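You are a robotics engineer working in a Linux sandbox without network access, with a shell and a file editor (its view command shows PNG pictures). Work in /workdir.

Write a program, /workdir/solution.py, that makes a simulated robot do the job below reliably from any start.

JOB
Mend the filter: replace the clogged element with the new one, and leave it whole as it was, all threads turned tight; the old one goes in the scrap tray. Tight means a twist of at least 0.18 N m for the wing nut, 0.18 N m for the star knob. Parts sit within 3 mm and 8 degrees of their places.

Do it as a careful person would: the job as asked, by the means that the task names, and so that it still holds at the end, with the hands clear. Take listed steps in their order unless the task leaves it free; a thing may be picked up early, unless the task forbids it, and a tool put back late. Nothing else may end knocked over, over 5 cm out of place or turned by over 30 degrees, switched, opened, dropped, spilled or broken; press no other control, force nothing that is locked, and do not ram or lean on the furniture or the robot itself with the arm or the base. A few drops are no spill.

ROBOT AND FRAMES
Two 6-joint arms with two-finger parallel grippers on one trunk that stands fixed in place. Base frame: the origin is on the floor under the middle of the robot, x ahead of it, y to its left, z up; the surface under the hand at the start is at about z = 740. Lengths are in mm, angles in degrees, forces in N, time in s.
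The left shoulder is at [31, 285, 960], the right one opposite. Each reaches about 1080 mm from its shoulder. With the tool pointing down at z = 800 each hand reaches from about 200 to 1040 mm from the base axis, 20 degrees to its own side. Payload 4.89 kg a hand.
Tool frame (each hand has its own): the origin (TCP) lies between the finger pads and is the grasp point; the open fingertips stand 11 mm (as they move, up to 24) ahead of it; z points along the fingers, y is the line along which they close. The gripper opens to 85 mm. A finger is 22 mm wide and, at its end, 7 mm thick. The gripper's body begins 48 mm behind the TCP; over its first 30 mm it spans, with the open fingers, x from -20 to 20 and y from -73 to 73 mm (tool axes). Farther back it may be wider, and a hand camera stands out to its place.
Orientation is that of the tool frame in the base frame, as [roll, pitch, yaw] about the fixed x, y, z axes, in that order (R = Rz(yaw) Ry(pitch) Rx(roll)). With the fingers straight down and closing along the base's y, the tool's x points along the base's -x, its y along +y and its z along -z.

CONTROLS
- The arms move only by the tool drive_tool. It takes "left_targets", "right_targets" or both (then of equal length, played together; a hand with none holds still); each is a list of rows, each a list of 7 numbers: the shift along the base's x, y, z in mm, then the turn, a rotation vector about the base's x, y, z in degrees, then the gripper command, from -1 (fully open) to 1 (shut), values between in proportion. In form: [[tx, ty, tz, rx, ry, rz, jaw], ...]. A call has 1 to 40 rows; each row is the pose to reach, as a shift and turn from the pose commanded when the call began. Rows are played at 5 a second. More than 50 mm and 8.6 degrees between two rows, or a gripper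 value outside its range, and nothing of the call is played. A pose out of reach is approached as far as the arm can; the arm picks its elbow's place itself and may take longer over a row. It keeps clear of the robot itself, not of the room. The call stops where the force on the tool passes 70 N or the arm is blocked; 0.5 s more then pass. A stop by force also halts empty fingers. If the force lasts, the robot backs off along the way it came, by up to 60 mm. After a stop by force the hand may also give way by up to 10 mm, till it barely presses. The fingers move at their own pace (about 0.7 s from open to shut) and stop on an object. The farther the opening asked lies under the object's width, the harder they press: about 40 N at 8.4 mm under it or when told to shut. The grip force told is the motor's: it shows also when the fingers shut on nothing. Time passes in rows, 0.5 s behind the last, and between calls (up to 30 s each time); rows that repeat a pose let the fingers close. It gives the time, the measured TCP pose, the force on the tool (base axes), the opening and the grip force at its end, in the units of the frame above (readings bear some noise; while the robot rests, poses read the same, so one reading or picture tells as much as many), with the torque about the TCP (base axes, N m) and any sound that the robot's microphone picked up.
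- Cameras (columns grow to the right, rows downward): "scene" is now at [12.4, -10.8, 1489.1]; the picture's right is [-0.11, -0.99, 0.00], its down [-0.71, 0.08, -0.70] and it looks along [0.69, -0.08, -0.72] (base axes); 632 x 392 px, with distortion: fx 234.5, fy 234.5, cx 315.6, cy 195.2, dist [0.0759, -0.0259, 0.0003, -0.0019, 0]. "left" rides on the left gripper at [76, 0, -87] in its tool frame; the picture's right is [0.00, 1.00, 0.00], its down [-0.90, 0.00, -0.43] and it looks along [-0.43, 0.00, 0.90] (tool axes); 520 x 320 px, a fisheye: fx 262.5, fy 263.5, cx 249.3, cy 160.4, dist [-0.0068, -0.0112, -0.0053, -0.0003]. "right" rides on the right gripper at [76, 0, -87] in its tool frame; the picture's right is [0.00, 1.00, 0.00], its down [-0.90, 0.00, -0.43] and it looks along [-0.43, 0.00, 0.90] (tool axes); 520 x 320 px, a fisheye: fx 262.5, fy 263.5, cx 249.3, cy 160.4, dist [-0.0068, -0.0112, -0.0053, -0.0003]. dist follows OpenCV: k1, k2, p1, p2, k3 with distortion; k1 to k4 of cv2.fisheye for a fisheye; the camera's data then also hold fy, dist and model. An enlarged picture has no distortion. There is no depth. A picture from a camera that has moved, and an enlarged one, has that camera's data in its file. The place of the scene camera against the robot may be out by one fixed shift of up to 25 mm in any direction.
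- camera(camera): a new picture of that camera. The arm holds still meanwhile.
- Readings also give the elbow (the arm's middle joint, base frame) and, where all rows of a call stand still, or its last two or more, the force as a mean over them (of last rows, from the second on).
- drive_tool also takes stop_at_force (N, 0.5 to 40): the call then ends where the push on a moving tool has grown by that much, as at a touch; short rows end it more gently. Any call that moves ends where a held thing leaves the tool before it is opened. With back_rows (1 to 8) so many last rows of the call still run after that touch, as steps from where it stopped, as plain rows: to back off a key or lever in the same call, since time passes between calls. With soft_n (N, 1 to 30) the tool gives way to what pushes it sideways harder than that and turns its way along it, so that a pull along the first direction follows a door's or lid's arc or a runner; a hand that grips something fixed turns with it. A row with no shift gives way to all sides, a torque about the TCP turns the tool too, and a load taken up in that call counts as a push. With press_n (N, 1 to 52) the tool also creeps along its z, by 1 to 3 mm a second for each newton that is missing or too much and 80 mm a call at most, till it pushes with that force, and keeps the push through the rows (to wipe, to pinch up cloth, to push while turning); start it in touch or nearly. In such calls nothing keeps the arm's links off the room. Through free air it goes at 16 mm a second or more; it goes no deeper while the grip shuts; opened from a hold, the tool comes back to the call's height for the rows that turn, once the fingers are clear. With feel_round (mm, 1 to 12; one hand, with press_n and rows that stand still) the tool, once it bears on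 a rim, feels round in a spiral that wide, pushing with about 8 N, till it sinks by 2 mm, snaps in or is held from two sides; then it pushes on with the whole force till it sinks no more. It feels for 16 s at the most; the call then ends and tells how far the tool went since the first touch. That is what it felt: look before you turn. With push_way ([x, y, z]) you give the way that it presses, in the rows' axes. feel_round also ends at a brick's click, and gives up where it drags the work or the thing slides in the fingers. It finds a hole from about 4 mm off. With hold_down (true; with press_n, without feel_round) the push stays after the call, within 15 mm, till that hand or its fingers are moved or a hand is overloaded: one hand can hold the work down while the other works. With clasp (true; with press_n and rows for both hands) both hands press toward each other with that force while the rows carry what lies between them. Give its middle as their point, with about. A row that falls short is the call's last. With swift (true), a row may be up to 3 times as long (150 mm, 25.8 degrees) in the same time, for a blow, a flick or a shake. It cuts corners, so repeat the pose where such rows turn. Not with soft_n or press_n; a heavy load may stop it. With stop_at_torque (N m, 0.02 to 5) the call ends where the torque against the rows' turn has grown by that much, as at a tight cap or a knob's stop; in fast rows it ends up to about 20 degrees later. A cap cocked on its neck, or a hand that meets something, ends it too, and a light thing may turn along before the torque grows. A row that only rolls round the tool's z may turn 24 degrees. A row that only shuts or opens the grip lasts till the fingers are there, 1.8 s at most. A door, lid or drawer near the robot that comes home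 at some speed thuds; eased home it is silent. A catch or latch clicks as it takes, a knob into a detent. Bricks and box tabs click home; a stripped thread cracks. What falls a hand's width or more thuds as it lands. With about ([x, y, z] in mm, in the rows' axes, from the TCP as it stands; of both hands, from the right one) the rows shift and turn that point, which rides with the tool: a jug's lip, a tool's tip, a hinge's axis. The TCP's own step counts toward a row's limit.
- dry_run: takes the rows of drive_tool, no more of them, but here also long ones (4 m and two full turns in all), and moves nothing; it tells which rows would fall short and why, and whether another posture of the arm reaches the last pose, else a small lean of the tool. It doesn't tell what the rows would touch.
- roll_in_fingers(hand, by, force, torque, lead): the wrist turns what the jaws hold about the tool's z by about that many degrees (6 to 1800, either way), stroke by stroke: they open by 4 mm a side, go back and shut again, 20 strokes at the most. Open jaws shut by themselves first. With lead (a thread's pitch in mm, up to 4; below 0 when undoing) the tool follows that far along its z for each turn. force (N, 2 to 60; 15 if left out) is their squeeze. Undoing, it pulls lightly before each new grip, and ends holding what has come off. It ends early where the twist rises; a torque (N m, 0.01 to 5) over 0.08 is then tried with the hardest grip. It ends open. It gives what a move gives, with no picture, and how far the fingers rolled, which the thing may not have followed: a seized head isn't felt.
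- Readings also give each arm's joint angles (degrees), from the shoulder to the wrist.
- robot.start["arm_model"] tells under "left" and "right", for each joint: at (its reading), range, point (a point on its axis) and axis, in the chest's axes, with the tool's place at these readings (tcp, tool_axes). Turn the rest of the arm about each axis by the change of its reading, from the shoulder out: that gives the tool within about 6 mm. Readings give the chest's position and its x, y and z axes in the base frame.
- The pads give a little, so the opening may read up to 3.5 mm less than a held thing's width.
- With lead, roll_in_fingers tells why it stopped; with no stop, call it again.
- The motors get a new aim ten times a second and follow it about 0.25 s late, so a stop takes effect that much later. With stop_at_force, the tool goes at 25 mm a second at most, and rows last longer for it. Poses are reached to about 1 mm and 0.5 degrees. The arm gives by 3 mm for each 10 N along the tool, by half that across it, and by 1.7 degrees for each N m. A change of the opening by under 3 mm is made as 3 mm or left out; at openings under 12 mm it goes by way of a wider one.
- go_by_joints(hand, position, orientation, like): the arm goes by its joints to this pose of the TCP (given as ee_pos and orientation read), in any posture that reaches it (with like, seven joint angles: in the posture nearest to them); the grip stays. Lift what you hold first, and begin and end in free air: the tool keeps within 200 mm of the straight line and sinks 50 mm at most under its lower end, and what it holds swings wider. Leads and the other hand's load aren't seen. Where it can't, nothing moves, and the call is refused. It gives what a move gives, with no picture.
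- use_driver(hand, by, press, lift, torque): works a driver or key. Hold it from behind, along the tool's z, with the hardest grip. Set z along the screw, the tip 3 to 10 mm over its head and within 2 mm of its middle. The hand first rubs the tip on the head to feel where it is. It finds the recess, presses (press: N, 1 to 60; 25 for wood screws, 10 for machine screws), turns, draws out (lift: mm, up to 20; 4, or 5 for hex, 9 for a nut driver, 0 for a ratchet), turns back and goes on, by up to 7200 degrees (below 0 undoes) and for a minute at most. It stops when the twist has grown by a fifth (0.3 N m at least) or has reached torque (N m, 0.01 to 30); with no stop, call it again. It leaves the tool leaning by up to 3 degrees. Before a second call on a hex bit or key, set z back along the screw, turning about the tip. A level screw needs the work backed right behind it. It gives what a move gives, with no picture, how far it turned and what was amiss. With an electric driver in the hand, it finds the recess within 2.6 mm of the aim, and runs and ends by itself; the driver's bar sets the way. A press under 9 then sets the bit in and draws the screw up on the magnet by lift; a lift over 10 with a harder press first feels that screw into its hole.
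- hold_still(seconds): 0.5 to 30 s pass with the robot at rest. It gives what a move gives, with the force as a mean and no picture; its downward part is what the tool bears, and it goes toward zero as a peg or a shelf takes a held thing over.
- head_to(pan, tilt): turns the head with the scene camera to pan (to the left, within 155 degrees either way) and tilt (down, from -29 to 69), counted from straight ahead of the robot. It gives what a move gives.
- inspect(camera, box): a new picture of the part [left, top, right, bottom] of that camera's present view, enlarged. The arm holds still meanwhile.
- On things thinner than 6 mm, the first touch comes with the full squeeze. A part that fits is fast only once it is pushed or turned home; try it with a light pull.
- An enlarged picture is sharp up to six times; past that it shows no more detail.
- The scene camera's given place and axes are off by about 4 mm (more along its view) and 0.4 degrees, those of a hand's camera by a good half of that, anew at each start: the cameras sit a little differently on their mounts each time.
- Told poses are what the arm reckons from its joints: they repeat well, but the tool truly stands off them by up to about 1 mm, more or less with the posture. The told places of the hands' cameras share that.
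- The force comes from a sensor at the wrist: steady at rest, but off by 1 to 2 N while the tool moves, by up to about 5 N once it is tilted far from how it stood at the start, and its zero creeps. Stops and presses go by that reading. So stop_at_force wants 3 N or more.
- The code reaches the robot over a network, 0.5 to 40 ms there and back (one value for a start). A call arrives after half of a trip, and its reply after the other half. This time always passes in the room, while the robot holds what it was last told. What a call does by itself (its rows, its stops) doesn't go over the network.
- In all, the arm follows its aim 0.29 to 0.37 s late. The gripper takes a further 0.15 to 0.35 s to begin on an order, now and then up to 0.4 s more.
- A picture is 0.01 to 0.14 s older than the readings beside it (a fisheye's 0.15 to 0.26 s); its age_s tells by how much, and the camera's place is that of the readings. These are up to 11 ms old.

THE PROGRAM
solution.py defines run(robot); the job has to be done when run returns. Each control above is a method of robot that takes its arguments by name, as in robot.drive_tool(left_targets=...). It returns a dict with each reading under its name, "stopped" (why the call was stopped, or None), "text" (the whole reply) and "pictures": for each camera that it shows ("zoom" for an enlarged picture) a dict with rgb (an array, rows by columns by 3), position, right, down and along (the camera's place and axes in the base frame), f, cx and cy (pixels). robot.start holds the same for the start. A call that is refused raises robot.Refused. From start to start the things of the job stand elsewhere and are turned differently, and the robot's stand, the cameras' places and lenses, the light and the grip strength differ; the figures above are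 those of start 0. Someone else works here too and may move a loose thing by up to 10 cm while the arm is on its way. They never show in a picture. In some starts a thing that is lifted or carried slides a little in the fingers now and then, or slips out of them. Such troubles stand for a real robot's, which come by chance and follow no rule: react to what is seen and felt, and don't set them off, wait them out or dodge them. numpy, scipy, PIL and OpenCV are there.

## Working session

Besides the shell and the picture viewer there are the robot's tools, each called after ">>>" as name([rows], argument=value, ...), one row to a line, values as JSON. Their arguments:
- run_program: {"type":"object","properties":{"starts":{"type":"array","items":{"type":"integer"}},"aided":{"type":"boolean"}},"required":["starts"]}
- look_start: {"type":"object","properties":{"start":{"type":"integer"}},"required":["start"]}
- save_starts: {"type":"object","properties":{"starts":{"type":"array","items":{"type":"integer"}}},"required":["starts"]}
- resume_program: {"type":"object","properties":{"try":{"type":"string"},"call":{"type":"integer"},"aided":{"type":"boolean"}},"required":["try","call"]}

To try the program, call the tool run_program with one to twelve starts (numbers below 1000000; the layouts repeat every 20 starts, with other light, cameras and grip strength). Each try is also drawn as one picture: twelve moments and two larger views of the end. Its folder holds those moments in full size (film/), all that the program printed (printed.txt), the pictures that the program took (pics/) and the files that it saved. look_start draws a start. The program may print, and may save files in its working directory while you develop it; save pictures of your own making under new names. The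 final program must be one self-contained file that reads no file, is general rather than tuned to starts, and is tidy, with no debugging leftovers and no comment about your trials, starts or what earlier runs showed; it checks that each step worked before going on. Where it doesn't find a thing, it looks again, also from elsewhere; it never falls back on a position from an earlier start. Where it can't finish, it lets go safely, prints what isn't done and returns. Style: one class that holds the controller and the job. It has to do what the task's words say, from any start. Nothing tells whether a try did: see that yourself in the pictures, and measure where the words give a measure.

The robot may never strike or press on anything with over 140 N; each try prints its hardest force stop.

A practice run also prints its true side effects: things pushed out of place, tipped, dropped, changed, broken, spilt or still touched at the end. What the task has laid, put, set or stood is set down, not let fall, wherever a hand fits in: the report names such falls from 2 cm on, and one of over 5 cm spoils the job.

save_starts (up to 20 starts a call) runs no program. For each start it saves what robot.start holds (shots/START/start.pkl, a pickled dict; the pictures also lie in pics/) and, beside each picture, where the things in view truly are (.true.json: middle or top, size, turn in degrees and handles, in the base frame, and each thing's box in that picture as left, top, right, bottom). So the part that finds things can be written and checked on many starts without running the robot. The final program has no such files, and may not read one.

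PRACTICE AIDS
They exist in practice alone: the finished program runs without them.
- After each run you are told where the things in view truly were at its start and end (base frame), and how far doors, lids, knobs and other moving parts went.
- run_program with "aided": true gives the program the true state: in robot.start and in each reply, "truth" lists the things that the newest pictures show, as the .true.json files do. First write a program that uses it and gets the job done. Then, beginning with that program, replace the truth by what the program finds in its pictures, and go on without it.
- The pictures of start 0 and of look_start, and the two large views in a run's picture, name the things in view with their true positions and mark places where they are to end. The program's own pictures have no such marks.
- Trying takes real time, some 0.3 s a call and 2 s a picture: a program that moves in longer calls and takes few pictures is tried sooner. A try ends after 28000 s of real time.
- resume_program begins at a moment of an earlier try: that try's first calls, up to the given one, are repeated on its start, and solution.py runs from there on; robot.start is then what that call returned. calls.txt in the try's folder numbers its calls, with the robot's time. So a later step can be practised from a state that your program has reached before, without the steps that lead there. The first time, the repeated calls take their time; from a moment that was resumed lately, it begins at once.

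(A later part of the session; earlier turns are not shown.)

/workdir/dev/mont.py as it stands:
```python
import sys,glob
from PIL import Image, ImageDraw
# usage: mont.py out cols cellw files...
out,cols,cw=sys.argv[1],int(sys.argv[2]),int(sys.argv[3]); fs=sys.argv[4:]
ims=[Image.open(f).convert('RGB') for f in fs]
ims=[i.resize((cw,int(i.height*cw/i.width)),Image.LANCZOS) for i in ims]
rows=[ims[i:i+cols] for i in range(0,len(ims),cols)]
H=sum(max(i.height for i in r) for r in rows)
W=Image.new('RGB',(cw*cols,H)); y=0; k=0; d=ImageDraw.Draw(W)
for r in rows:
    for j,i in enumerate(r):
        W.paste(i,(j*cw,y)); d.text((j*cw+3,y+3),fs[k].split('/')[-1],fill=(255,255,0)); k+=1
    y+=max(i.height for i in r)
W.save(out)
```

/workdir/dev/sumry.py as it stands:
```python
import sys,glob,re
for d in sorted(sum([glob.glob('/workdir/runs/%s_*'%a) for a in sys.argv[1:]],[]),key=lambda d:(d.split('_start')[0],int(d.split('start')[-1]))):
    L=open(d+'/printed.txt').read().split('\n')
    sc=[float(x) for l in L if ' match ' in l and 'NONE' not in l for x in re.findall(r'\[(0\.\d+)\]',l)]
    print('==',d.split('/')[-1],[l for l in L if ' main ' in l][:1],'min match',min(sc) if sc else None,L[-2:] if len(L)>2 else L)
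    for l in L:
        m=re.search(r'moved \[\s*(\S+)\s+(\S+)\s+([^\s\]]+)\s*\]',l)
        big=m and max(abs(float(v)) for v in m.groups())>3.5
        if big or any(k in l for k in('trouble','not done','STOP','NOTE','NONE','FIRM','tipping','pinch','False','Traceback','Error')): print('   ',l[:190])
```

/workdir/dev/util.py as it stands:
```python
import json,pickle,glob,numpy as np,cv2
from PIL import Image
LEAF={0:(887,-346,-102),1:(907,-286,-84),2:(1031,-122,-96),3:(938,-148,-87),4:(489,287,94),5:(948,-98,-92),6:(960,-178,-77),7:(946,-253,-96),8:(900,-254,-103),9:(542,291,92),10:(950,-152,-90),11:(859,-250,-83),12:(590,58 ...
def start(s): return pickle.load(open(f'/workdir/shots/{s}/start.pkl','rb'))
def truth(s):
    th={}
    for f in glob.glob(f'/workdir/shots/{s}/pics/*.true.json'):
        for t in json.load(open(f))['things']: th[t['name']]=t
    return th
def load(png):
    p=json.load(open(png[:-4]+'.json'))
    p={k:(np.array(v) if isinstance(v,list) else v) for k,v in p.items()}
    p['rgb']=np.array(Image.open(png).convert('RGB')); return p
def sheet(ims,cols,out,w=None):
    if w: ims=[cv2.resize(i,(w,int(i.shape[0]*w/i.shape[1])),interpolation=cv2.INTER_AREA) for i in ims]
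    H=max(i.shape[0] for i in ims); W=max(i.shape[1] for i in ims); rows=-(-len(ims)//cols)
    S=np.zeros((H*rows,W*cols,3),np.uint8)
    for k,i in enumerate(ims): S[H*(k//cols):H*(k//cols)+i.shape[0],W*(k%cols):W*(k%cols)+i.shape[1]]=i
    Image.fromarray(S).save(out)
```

```bash
cd /workdir && echo == 16; sed -n 38,110p runs/028_start16/printed.txt | grep -v "match" | cut -c1-190; echo == 11; sed -n 93,175p runs/028_start11/printed.txt | grep -vE "match . (hood|clogged|new)" | cut -c1-190; python3 dev/sumry.py 028 | grep -v NONE | grep -E "^==|trouble|grip|STOP|FIRM" | awk '{k=$0; if(c[$0]++<2) print}' | cut -c1-170 | grep -v "wing nut.*tilt 17" | head -120
```

```text
== 16
trouble: the star knob does not go down on its place
[90 220]   grip star knob [0.22, 0.27] False moved [0. 0. 0.] lean -0.0 foot [431.14 -48.37 889.9 ] err [ 2.18 -0.3   6.9 ] tilt 22 dyaw -1
[93 232]   FIRM 26.5
[94 233]   touch True +8.5 z 780.6 yaw -0 F [-0.2 -0.2  0.8] Tz 0.0 w 33.1 g 30.6
[95 233]   grip star knob [0.2, 0.28] False moved [0. 0. 0.] lean -0.0 foot [432.16 -48.02 749.01] err [2.11 0.07 7.01] tilt 21 dyaw -1
trouble: the star knob does not go down on its place
[101 242]   grip star knob [0.23, 0.26] False moved [0. 0. 0.] lean -0.0 foot [466.09 149.39 890.6 ] err [ 2.11 -0.57  6.6 ] tilt 22 dyaw -1
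[103 250]    STOP stopped in row 23 (right hand): the held thing left the tool; the commanded pose is now the measured one
trouble: stopped in row 23 (right hand): the held thing left the tool; the commanded pose is now the measured one
[112 270]   tipping right tilt 179 [395.46 148.01 766.96 195.36 -40.  ] [384.58 160.07 765.09 105.36  62.  ]
[115 284]   tipping right tilt 180 [394.11 141.02 766.96 137.75 -40.  ] [384.29 159.81 764.94 107.75  62.  ]
[118 301]   pinch z 766.4 yaw 138 F [-1.8 -1.  -1.4] Tz -0.2 w 34.8 g 29.8
[128 324]   tipping right tilt 62 [396.89 149.99 768.44 123.82 -28.  ] [386.59 165.37 773.45 123.82  33.96]
[130 336]   tipping right tilt 61 [396.62 149.45 768.64 123.85 -28.  ] [386.42 164.66 773.55 123.85  33.12]
[133 352]   pinch z 769.1 yaw 124 F [-1.5 -0.8  0. ] Tz -0.13 w 36.8 g 30.0
[147 400]   grasp r star knob [389.71 158.86 771.5  -26.5    0.  ] z 771.9 yaw -27 F [ 0.2  0.2 -0.2] Tz 0.01 w 32.4 g 29.3
[150 406]   grip star knob [0.62, 0.64] True moved [0.01 1.12 2.78] lean -0.1 foot [467.1  149.79 887.62] err [-0.92 -0.23  0.62] tilt 0 dyaw 0
[153 419]   touch True -0.4 z 774.3 yaw 0 F [-0.2 -0.3  1. ] Tz 0.0 w 32.4 g 29.8
[154 419]   grip star knob [0.62, 0.65] True moved [-0.    0.05 -0.59] lean -0.1 foot [466.6  149.23 740.71] err [-1.42  0.32  0.71] tilt 0 dyaw -0
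done: take the star knob off
[157 425] STEP remove hood
[162 440]   grasp r hood [620.49  20.43 914.73   0.     0.  ] z 914.9 yaw 0 F [-0.3 -0.3 -0.1] Tz 0.0 w 34.8 g 29.8
[165 447]   grip hood [0.62, 0.63] True moved [0.   0.56 0.13] lean -0.0 foot [ 719.79 -153.15  890.91] err [ 0.79 -0.04 -1.09] tilt 0
[168 460]   touch True -1.5 z 874.8 yaw 0 F [-0.1 -0.2 -1.6] Tz 0.0 w 34.8 g 29.1
[169 460]   grip hood [0.56, 0.48] True moved [-0.   -0.09  0.02] lean 0.0 foot [ 719.64 -151.26  738.99] err [ 0.76  0.3  -1.01] tilt 0
done: take the hood off
[172 465] STEP remove wing nut
[177 478]   grasp r wing nut [619.76  20.27 886.55  89.96   0.  ] z 886.8 yaw 90 F [2.8 0.2 0.2] Tz 0.0 w 16.1 g 29.6
[216 586]   unscrew -7N -6N -7N -6N -7N -7N -7N -7N -7N -6N -6N -7N -2N
[219 594]    NOTE ['heard: thud']
[219 594]    STOP stopped in row 11 (right hand): the held thing left the tool; the commanded pose is now the measured one
trouble: stopped in row 11 (right hand): the held thing left the tool; the commanded pose is now the measured one
[235 638]   grasp r wing nut [344.27 229.34 766.2   -8.72   0.  ] z 766.1 yaw -9 F [-0.4  0.1  0.3] Tz 0.01 w 16.1 g 29.6
[238 644]   grip wing nut [0.35, 0.45] True moved [ 5.88  1.05 -7.92] lean 1.2 foot [578.28 218.11 898.19] err [-0.01  0.17  8.19] tilt 179 dyaw -21
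[241 656]   FIRM 25.8
[242 658]   touch True +7.2 z 765.3 yaw 0 F [-0.8  0.4  0.3] Tz 0.01 w 15.6 g 30.1
[243 658]   grip wing nut [0.52, 0.52] True moved [ 0.01 -0.09 -0.57] lean 1.2 foot [585.43 217.58 748.23] err [0.45 0.61 8.23] tilt 180 dyaw -0
trouble: the wing nut does not go down on its place
[253 678]   grip wing nut [0.52, 0.57] True moved [-1.58 -1.57  0.16] lean 2.8 foot [818.09  20.84 890.93] err [-0.67  0.04  7.93] tilt 180 dyaw 0
[256 690]   FIRM 25.9
[257 692]   touch True +7.9 z 765.6 yaw -134 F [ 0.6 -0.4  0.7] Tz 0.01 w 15.6 g 30.4
[258 692]   grip wing nut [0.52, 0.53] True moved [ 0.02  0.12 -0.31] lean 2.8 foot [820.72  20.14 748.69] err [-1.3   0.06  8.69] tilt 179 dyaw 0
== 11
[226 570]   match r wing nut [0.71, 0.31] [ 654.21 -178.06  739.7 ] 143 t0 err [-0.79 -1.06 -0.3 ] tilt 0 dyaw -0
[227 570]   match r retaining plate [0.24, 0.35] NONE [667.01 311.73 739.7 ] 
[228 570]   match r retaining plate [0.06, 0.14] NONE [491.01 375.73 739.7 ] 
[229 570]   match r retaining plate [0.18, 0.23] NONE [567.01 -40.27 739.7 ] 
[231 570]   match l retaining plate [0.75, 0.54] [409.91 219.47 739.7 ] -0 t0 err [ 5.91 -1.53  0.2 ] tilt 0
[233 570]   match l retaining plate [0.74, 0.54] [409.92 219.49 739.7 ] -0 t0 err [ 5.92 -1.51  0.2 ] tilt 0
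[235 593]   match r retaining plate [0.72, 0.51] [403.54 220.41 739.7 ] -0 t0 err [-0.46 -0.59  0.2 ] tilt 0
[237 598]   match r retaining plate [0.76, 0.51] [403.63 220.53 739.7 ] -0 t0 err [-0.37 -0.47  0.2 ] tilt 0
[240 609]   match r retaining plate [0.76] [402.58 220.73 739.7 ] -0 t0 err [-1.42 -0.27  0.2 ] tilt 0
[241 611]   grasp r retaining plate [403.63 220.53 774.7    0.     0.  ] z 775.0 yaw 0 F [-0.9 -0.7 -0.3] Tz 0.02 w 22.0 g 28.1
[244 618]   grip retaining plate [0.64, 0.64] True moved [-0.   -0.58 -0.25] lean -0.1 foot [618.64  18.85 934.35] err [-1.38 -0.15 -0.15] tilt 0
[246 626]   touch True +0.2 z 873.9 yaw 0 F [-0.4 -0.2 -0.1] Tz 0.02 w 22.0 g 27.8
[247 626]   grip retaining plate [0.63, 0.65] True moved [-0.    0.08 -0.61] lean -0.1 foot [618.94  19.93 839.46] err [-2.08 -0.07 -0.04] tilt 0
[250 631]   match r retaining plate [0.6] [619.57  19.49 839.3 ] -0 t0 err [-1.43 -0.51  0.8 ] tilt 0
done: fit the retaining plate
[250 631] STEP install wing nut
[252 631]   match r wing nut [0.66, 0.36] [ 654.04 -177.7   739.7 ] 143 t0 err [-0.96 -0.7  -0.3 ] tilt 0 dyaw -0
[254 639]   match r wing nut [0.7, 0.35] [ 654.18 -177.79  739.7 ] 143 t0 err [-0.82 -0.79 -0.3 ] tilt 0 dyaw -0
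[256 647]   match r wing nut [0.69, 0.35] [ 653.96 -177.93  739.7 ] 143 t0 err [-1.04 -0.93 -0.3 ] tilt 0 dyaw -0
[259 661]   match r wing nut [0.63] [ 653.57 -177.22  739.7 ] 143 t0 err [-1.43 -0.22 -0.3 ] tilt 0 dyaw -0
[260 664]   grasp r wing nut [ 653.96 -177.93  765.4   -37.21    0.  ] z 765.5 yaw -37 F [ 0.1 -0.3 -1. ] Tz 0.02 w 16.1 g 27.5
[263 670]   grip wing nut [0.7, 0.7] True moved [-0.01 -0.01  0.62] lean 0.0 foot [619.59  20.65 936.38] err [-0.46 -0.38 -1.62] tilt 0 dyaw 0
[265 677]   touch True -0.3 z 893.0 yaw -0 F [ 0.5 -0.1  0.3] Tz 0.04 w 15.5 g 28.2
[266 677]   grip wing nut [0.58, 0.58] True moved [ 0.    0.07 -0.39] lean 0.0 foot [618.72  19.81 866.98] err [-1.22 -0.21 -0.02] tilt 0 dyaw -0
[269 682]   match r wing nut [0.54] [618.83  19.79 867.11] 8 t0 err [-1.17 -0.21  0.11] tilt 0 dyaw -0
[271 685]   match r wing nut [0.54] [619.32  19.69 866.63] 8 t0 err [-0.68 -0.31 -0.37] tilt 0 dyaw -0
[274 693]   grasp r wing nut [619.32  19.69 892.33   7.65   0.  ] z 892.2 yaw 8 F [ 0.3  0.2 -0.7] Tz 0.02 w 16.1 g 27.3
[305 826]   screw 147d:0.03 -9N 180d:0.03 180d:0.05 180d:0.03 180d:0.04 180d:0.04 180d:0.05 180d:0.05 180d:0.04 180d:0.04 180d:0.04 180d:0.05 *37d:-0.02 8d:0.15 8d:0.29 4d:0.36 3d:0.40 z 884
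[308 830]   match r wing nut [0.62] [618.93  19.72 859.72] 9 t0 err [-1.07 -0.28 -0.28] tilt 0 dyaw 0
done: fit the wing nut
[308 830] STEP install hood
[318 850]   grasp r hood [419.91 -95.04 875.2    0.     0.  ] z 875.1 yaw 0 F [-0.3 -0.4 -0.9] Tz 0.01 w 34.4 g 27.6
[321 857]   grip hood [0.64, 0.51] True moved [-0.   -0.75  0.47] lean 0.1 foot [618.68  19.34 933.13] err [-1.32 -0.77 -0.87] tilt 0
[324 870]   touch True -0.7 z 914.9 yaw -0 F [ 0.4 -0.5 -2.7] Tz 0.03 w 34.4 g 27.9
[325 870]   grip hood [0.63, 0.65] True moved [ 0.    0.28 -0.1 ] lean 0.1 foot [619.68  20.32 779.12] err [-1.32  0.21 -0.88] tilt 0
done: fit the hood
[328 875] STEP install star knob
[331 875]   match l star knob [0.7, 0.5] [429.28  53.16 739.7 ] -0 t0 err [ 6.28 -1.84 -0.3 ] tilt 0 dyaw 1
[333 883]   match r star knob [0.67, 0.32] [422.32  54.32 739.7 ] -1 t0 err [-0.68 -0.68 -0.3 ] tilt 0 dyaw 0
[335 890]   match r star knob [0.68, 0.36] [422.49  54.03 739.7 ] -1 t0 err [-0.51 -0.97 -0.3 ] tilt 0 dyaw 0
[338 903]   match r star knob [0.7] [421.37  54.52 739.7 ] -1 t0 err [-1.63 -0.48 -0.3 ] tilt 0 dyaw 0
[339 906]   grasp r star knob [422.49  54.03 770.7   -0.83   0.  ] z 770.7 yaw -1 F [ 0. -1. -1.] Tz 0.02 w 32.5 g 27.9
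[340 908]    STOP stopped in row 6 (right hand): the held thing left the tool; the commanded pose is now the measured one
trouble: stopped in row 6 (right hand): the held thing left the tool; the commanded pose is now the measured one
[344 912]   match r star knob [0.24, 0.22] NONE [523.01 -16.27 739.7 ] 
[346 912]   match l star knob [0.37, 0.68] [530.79 -41.79 747.64] 86 t62 err [ 7.28 -1.85 -0.26] tilt 62 dyaw 7
[349 912]   match r star knob [0.24, 0.22] NONE [523.01 -16.27 739.7 ] 
[350 912]   match l star knob [0.37, 0.69] [530.77 -41.78 747.63] 86 t62 err [ 7.26 -1.85 -0.25] tilt 62 dyaw 7
[352 940]   match r star knob [0.17, 0.55] [522.52 -40.8  747.7 ] 85 t63 err [-0.74 -0.86 -0.35] tilt 62 dyaw 6
trouble: there is no room to stand the star knob up
[354 940]   match r star knob [0.2, 0.56] [522.65 -40.83 747.7 ] 85 t63 err [-0.61 -0.89 -0.35] tilt 62 dyaw 6
[357 940]   match r star knob [0.22, 0.56] [522.68 -40.84 747.7 ] 85 t63 err [-0.58 -0.9  -0.35] tilt 62 dyaw 6
[359 960]   match r star knob [0.19, 0.54] [522.51 -40.65 747.7 ] 85 t63 err [-0.75 -0.71 -0.36] tilt 62 dyaw 6
trouble: there is no room to stand the star knob up
[361 960]   match r star knob [0.2, 0.55] [522.59 -40.48 747.7 ] 85 t63 err [-0.67 -0.55 -0.35] tilt 62 dyaw 6
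[364 960]   match r star knob [0.21, 0.55] [522.58 -40.48 747.7 ] 85 t63 err [-0.68 -0.54 -0.35] tilt 62 dyaw 6
[366 981]   match r star knob [0.19, 0.55] [522.79 -40.64 747.7 ] 85 t63 err [-0.47 -0.7  -0.35] tilt 62 dyaw 6
trouble: there is no room to stand the star knob up
[368 981]   match r star knob [0.19, 0.55] [522.96 -40.55 747.7 ] 85 t63 err [-0.3  -0.61 -0.35] tilt 62 dyaw 6
[371 981]   match r star knob [0.2, 0.53] [522.97 -40.55 747.7 ] 85 t63 err [-0.29 -0.62 -0.35] tilt 62 dyaw 6
[373 1001]   match r star knob [0.18, 0.54] [522.94 -40.77 747.7 ] 85 t63 err [-0.32 -0.83 -0.35] tilt 62 dyaw 6
trouble: there is no room to stand the star knob up
[375 1001]   match r star knob [0.2, 0.53] [522.89 -40.69 747.7 ] 85 t63 err [-0.37 -0.75 -0.36] tilt 62 dyaw 6
[379 1001]   match r star knob [0.2, 0.55] [522.91 -40.68 747.7 ] 85 t63 err [-0.35 -0.74 -0.35] tilt 62 dyaw 6
[381 1024]   match r star knob [0.17, 0.55] [522.58 -40.67 747.71] 85 t63 err [-0.67 -0.72 -0.36] tilt 62 dyaw 6
trouble: there is no room to stand the star knob up
[383 1024]   match r star knob [0.21, 0.55] [522.68 -40.57 747.7 ] 85 t63 err [-0.6  -0.63 -0.35] tilt 62 dyaw 6
[386 1024]   match r star knob [0.21, 0.55] [522.65 -40.58 747.7 ] 85 t63 err [-0.62 -0.64 -0.35] tilt 62 dyaw 6
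[388 1046]   match r star knob [0.18, 0.54] [522.6  -40.69 747.7 ] 85 t63 err [-0.66 -0.76 -0.35] tilt 62 dyaw 6
== 028_start5 ['[5 0]   main right leaflet (array([ 952.36, -104.71]), -94)'] min match 0.52 ['[326 914] END', '']
== 028_start6 ['[5 0]   main right leaflet (array([ 954.81, -173.2 ]), -77)'] min match 0.56 ['[380 1043] END', '']
    trouble: the new element is not where it was
    [244 618]   FIRM 23.7
    trouble: the wing nut does not go down on its place
== 028_start7 ['[5 0]   main right leaflet (array([ 941.8 , -250.91]), -96)'] min match 0.6 ['[342 851] END', '']
    [193 497]    STOP stopped in row 3 (right hand): the held thing left the tool; the commanded pose is now the measured one
    trouble: stopped in row 3 (right hand): the held thing left the tool; the commanded pose is now the measured one
    trouble: there is no room to stand the retaining plate up
    trouble: there is no room to stand the retaining plate up
== 028_start8 ['[5 0]   main right leaflet (array([ 897.78, -256.2 ]), -102)'] min match 0.55 ['[323 902] END', '']
== 028_start10 ['[5 0]   main right leaflet (array([ 943.73, -155.19]), -89)'] min match 0.53 ['[363 1014] END', '']
    trouble: the new element is not where it was
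== 028_start11 ['[5 0]   main right leaflet (array([ 861.73, -254.1 ]), -84)'] min match 0.54 ['[409 1111] END', '']
    [160 422]    STOP stopped in row 10 (left hand): the held thing left the tool; the commanded pose is now the measured one
    trouble: stopped in row 10 (left hand): the held thing left the tool; the commanded pose is now the measured one
    [202 519]   grip new element [0.7, 0.71] True moved [-2.16 -1.03  4.69] lean 24.8 foot [619.45  18.7  928.81] err [-1.6  -0.3  -1.19] tilt 0
    trouble: the retaining plate is not where it was
    [340 908]    STOP stopped in row 6 (right hand): the held thing left the tool; the commanded pose is now the measured one
    trouble: stopped in row 6 (right hand): the held thing left the tool; the commanded pose is now the measured one
    trouble: there is no room to stand the star knob up
    trouble: there is no room to stand the star knob up
== 028_start13 ['[8 0]   main right leaflet (array([ 985.36, -147.67]), -88)'] min match 0.52 ['[265 657] END', '']
    trouble: the wing nut does not come off
    [163 433]    STOP stopped in row 9 (right hand): the held thing left the tool; the commanded pose is now the measured one
    trouble: stopped in row 9 (right hand): the held thing left the tool; the commanded pose is now the measured one
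    [182 479]    STOP stopped in row 8 (right hand): the held thing left the tool; the commanded pose is now the measured one
    trouble: stopped in row 8 (right hand): the held thing left the tool; the commanded pose is now the measured one
    [195 508]    STOP stopped in row 8 (right hand): the held thing left the tool; the commanded pose is now the measured one
    trouble: stopped in row 8 (right hand): the held thing left the tool; the commanded pose is now the measured one
    [208 535]    STOP stopped in row 8 (right hand): the held thing left the tool; the commanded pose is now the measured one
    [221 562]    STOP stopped in row 8 (right hand): the held thing left the tool; the commanded pose is now the measured one
    [234 589]    STOP stopped in row 8 (right hand): the held thing left the tool; the commanded pose is now the measured one
    [247 617]    STOP stopped in row 8 (right hand): the held thing left the tool; the commanded pose is now the measured one
    trouble: row 1 steps farther than a row can; nothing moved
== 028_start15 ['[8 0]   main right leaflet (array([ 814.44, -345.83]), -92)'] min match 0.53 ['[324 900] END', '']
    [209 530]   FIRM 20.9
== 028_start16 ['[5 0]   main right leaflet (array([ 912.87, -302.72]), -93)'] min match 0.53 ['[472 1172] END', '']
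    [57 154]   grip star knob [0.21, 0.26] False moved [0. 0. 0.] lean -0.0 foot [ 618.95 -179.8   890.5 ] err [ 1.95 -0.8   7.5 ] tilt 21 dyaw -1
    [60 166]   FIRM 26.5
    [62 167]   grip star knob [0.22, 0.24] False moved [0. 0. 0.] lean -0.0 foot [ 620.35 -179.88  749.01] err [ 2.35 -0.77  7.  ] tilt 21 dyaw -1
    trouble: the star knob does not go down on its place
    [68 176]   grip star knob [0.21, 0.28] False moved [0. 0. 0.] lean -0.0 foot [422.55  54.88 890.5 ] err [ 1.55 -0.03  6.5 ] tilt 22 dyaw -1
    [71 188]   FIRM 26.9
    [73 189]   grip star knob [0.21, 0.27] False moved [0. 0. 0.] lean -0.0 foot [422.75  55.15 749.4 ] err [1.75 0.13 7.4 ] tilt 21 dyaw -1
    trouble: the star knob does not go down on its place
    [79 198]   grip star knob [0.24, 0.27] False moved [0. 0. 0.] lean -0.0 foot [ 519.18 -153.03  889.9 ] err [2.25 0.06 6.9 ] tilt 22 dyaw -0
    [82 210]   FIRM 26.7
    [84 211]   grip star knob [0.21, 0.25] False moved [0. 0. 0.] lean -0.0 foot [ 519.86 -153.02  749.21] err [1.81 0.07 7.21] tilt 21 dyaw -1
    [90 220]   grip star knob [0.22, 0.27] False moved [0. 0. 0.] lean -0.0 foot [431.14 -48.37 889.9 ] err [ 2.18 -0.3   6.9 ] tilt 22 dyaw -1
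    [93 232]   FIRM 26.5
    [95 233]   grip star knob [0.2, 0.28] False moved [0. 0. 0.] lean -0.0 foot [432.16 -48.02 749.01] err [2.11 0.07 7.01] tilt 21 dyaw -1
    [101 242]   grip star knob [0.23, 0.26] False moved [0. 0. 0.] lean -0.0 foot [466.09 149.39 890.6 ] err [ 2.11 -0.57  6.6 ] tilt 22 dyaw -1
    [103 250]    STOP stopped in row 23 (right hand): the held thing left the tool; the commanded pose is now the measured one
    trouble: stopped in row 23 (right hand): the held thing left the tool; the commanded pose is now the measured one
    [219 594]    STOP stopped in row 11 (right hand): the held thing left the tool; the commanded pose is now the measured one
    trouble: stopped in row 11 (right hand): the held thing left the tool; the commanded pose is now the measured one
    [241 656]   FIRM 25.8
    trouble: the wing nut does not go down on its place
    [256 690]   FIRM 25.9
    [270 719]   FIRM 25.8
    [285 751]   FIRM 24.4
    [299 781]   FIRM 25.8
    [315 818]   FIRM 26.6
    [330 854]   FIRM 27.2
    [344 888]   FIRM 25.3
    [358 921]   FIRM 25.8
    [378 972]   FIRM 26.6
    [400 1025]   FIRM 26.1
    [414 1058]   FIRM 25.4
    [428 1090]   FIRM 26.1
    [442 1122]   FIRM 27.6
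    [459 1166]   FIRM 26.2
    trouble: there is no room to set the wing nut down
    trouble: there is no room to set the wing nut down
== 028_start17 ['[14 7]   main right leaflet (array([ 932.05, -182.68]), -86)'] min match 0.59 ['[339 886] END', '']
    [220 548]    STOP stopped in row 12 (right hand): the held thing left the tool; the commanded pose is now the measured one
    trouble: stopped in row 12 (right hand): the held thing left the tool; the commanded pose is now the measured one
    trouble: there is no room to take the wing nut
    trouble: there is no room to take the wing nut
== 028_start18 ['[13 6]   main left leaflet (array([564.72, 326.71]), 80)'] min match 0.51 ['[330 924] END', '']
== 028_start19 ['[7 0]   main right leaflet (array([ 934.69, -295.25]), -100)'] min match 0.53 ['[328 885] END', '']
    [213 530]   FIRM 22.9
```

```bash
cd /workdir && cat dev/ortho.py | head -40; ls runs/028_start17/pics | grep -v zoom | grep png | tr '\n' ' '; python3 dev/mont.py /tmp/m.png 2 760 runs/028_start17/film.png runs/028_start11/film.png
```

```text
import sys; sys.path.insert(0,'/workdir/dev')
from util import *; from vis import *
def ortho(pic,c,half,n=640):
    o=np.linspace(-half,half,n); P=np.stack(np.meshgrid(o,-o,[0.]),-1)[:,:,0]+c
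    im=sample(pic['rgb'],project(pic,P)).copy()
    for v in np.arange(-int(half//5)*5,half,5):
        k=int(round((v+half)/(2*half)*(n-1))); col=(0,255,0) if v==0 else (0,140,255)
        im[k,::4]=col; im[::4,k]=col
    return im
000_left.png 000_right.png 000_scene.png 001_left.png 004_right.png 011_left.png 013_right.png 192_right.png 193_left.png 213_left.png 261_right.png 266_left.png 279_right.png 281_left.png 293_right.png 295_left.png 307_right.png 309_left.png 321_right.png 323_left.png 335_right.png 337_left.png 348_right.png 351_left.png 362_right.png 365_left.png 376_right.png 379_left.png 
```

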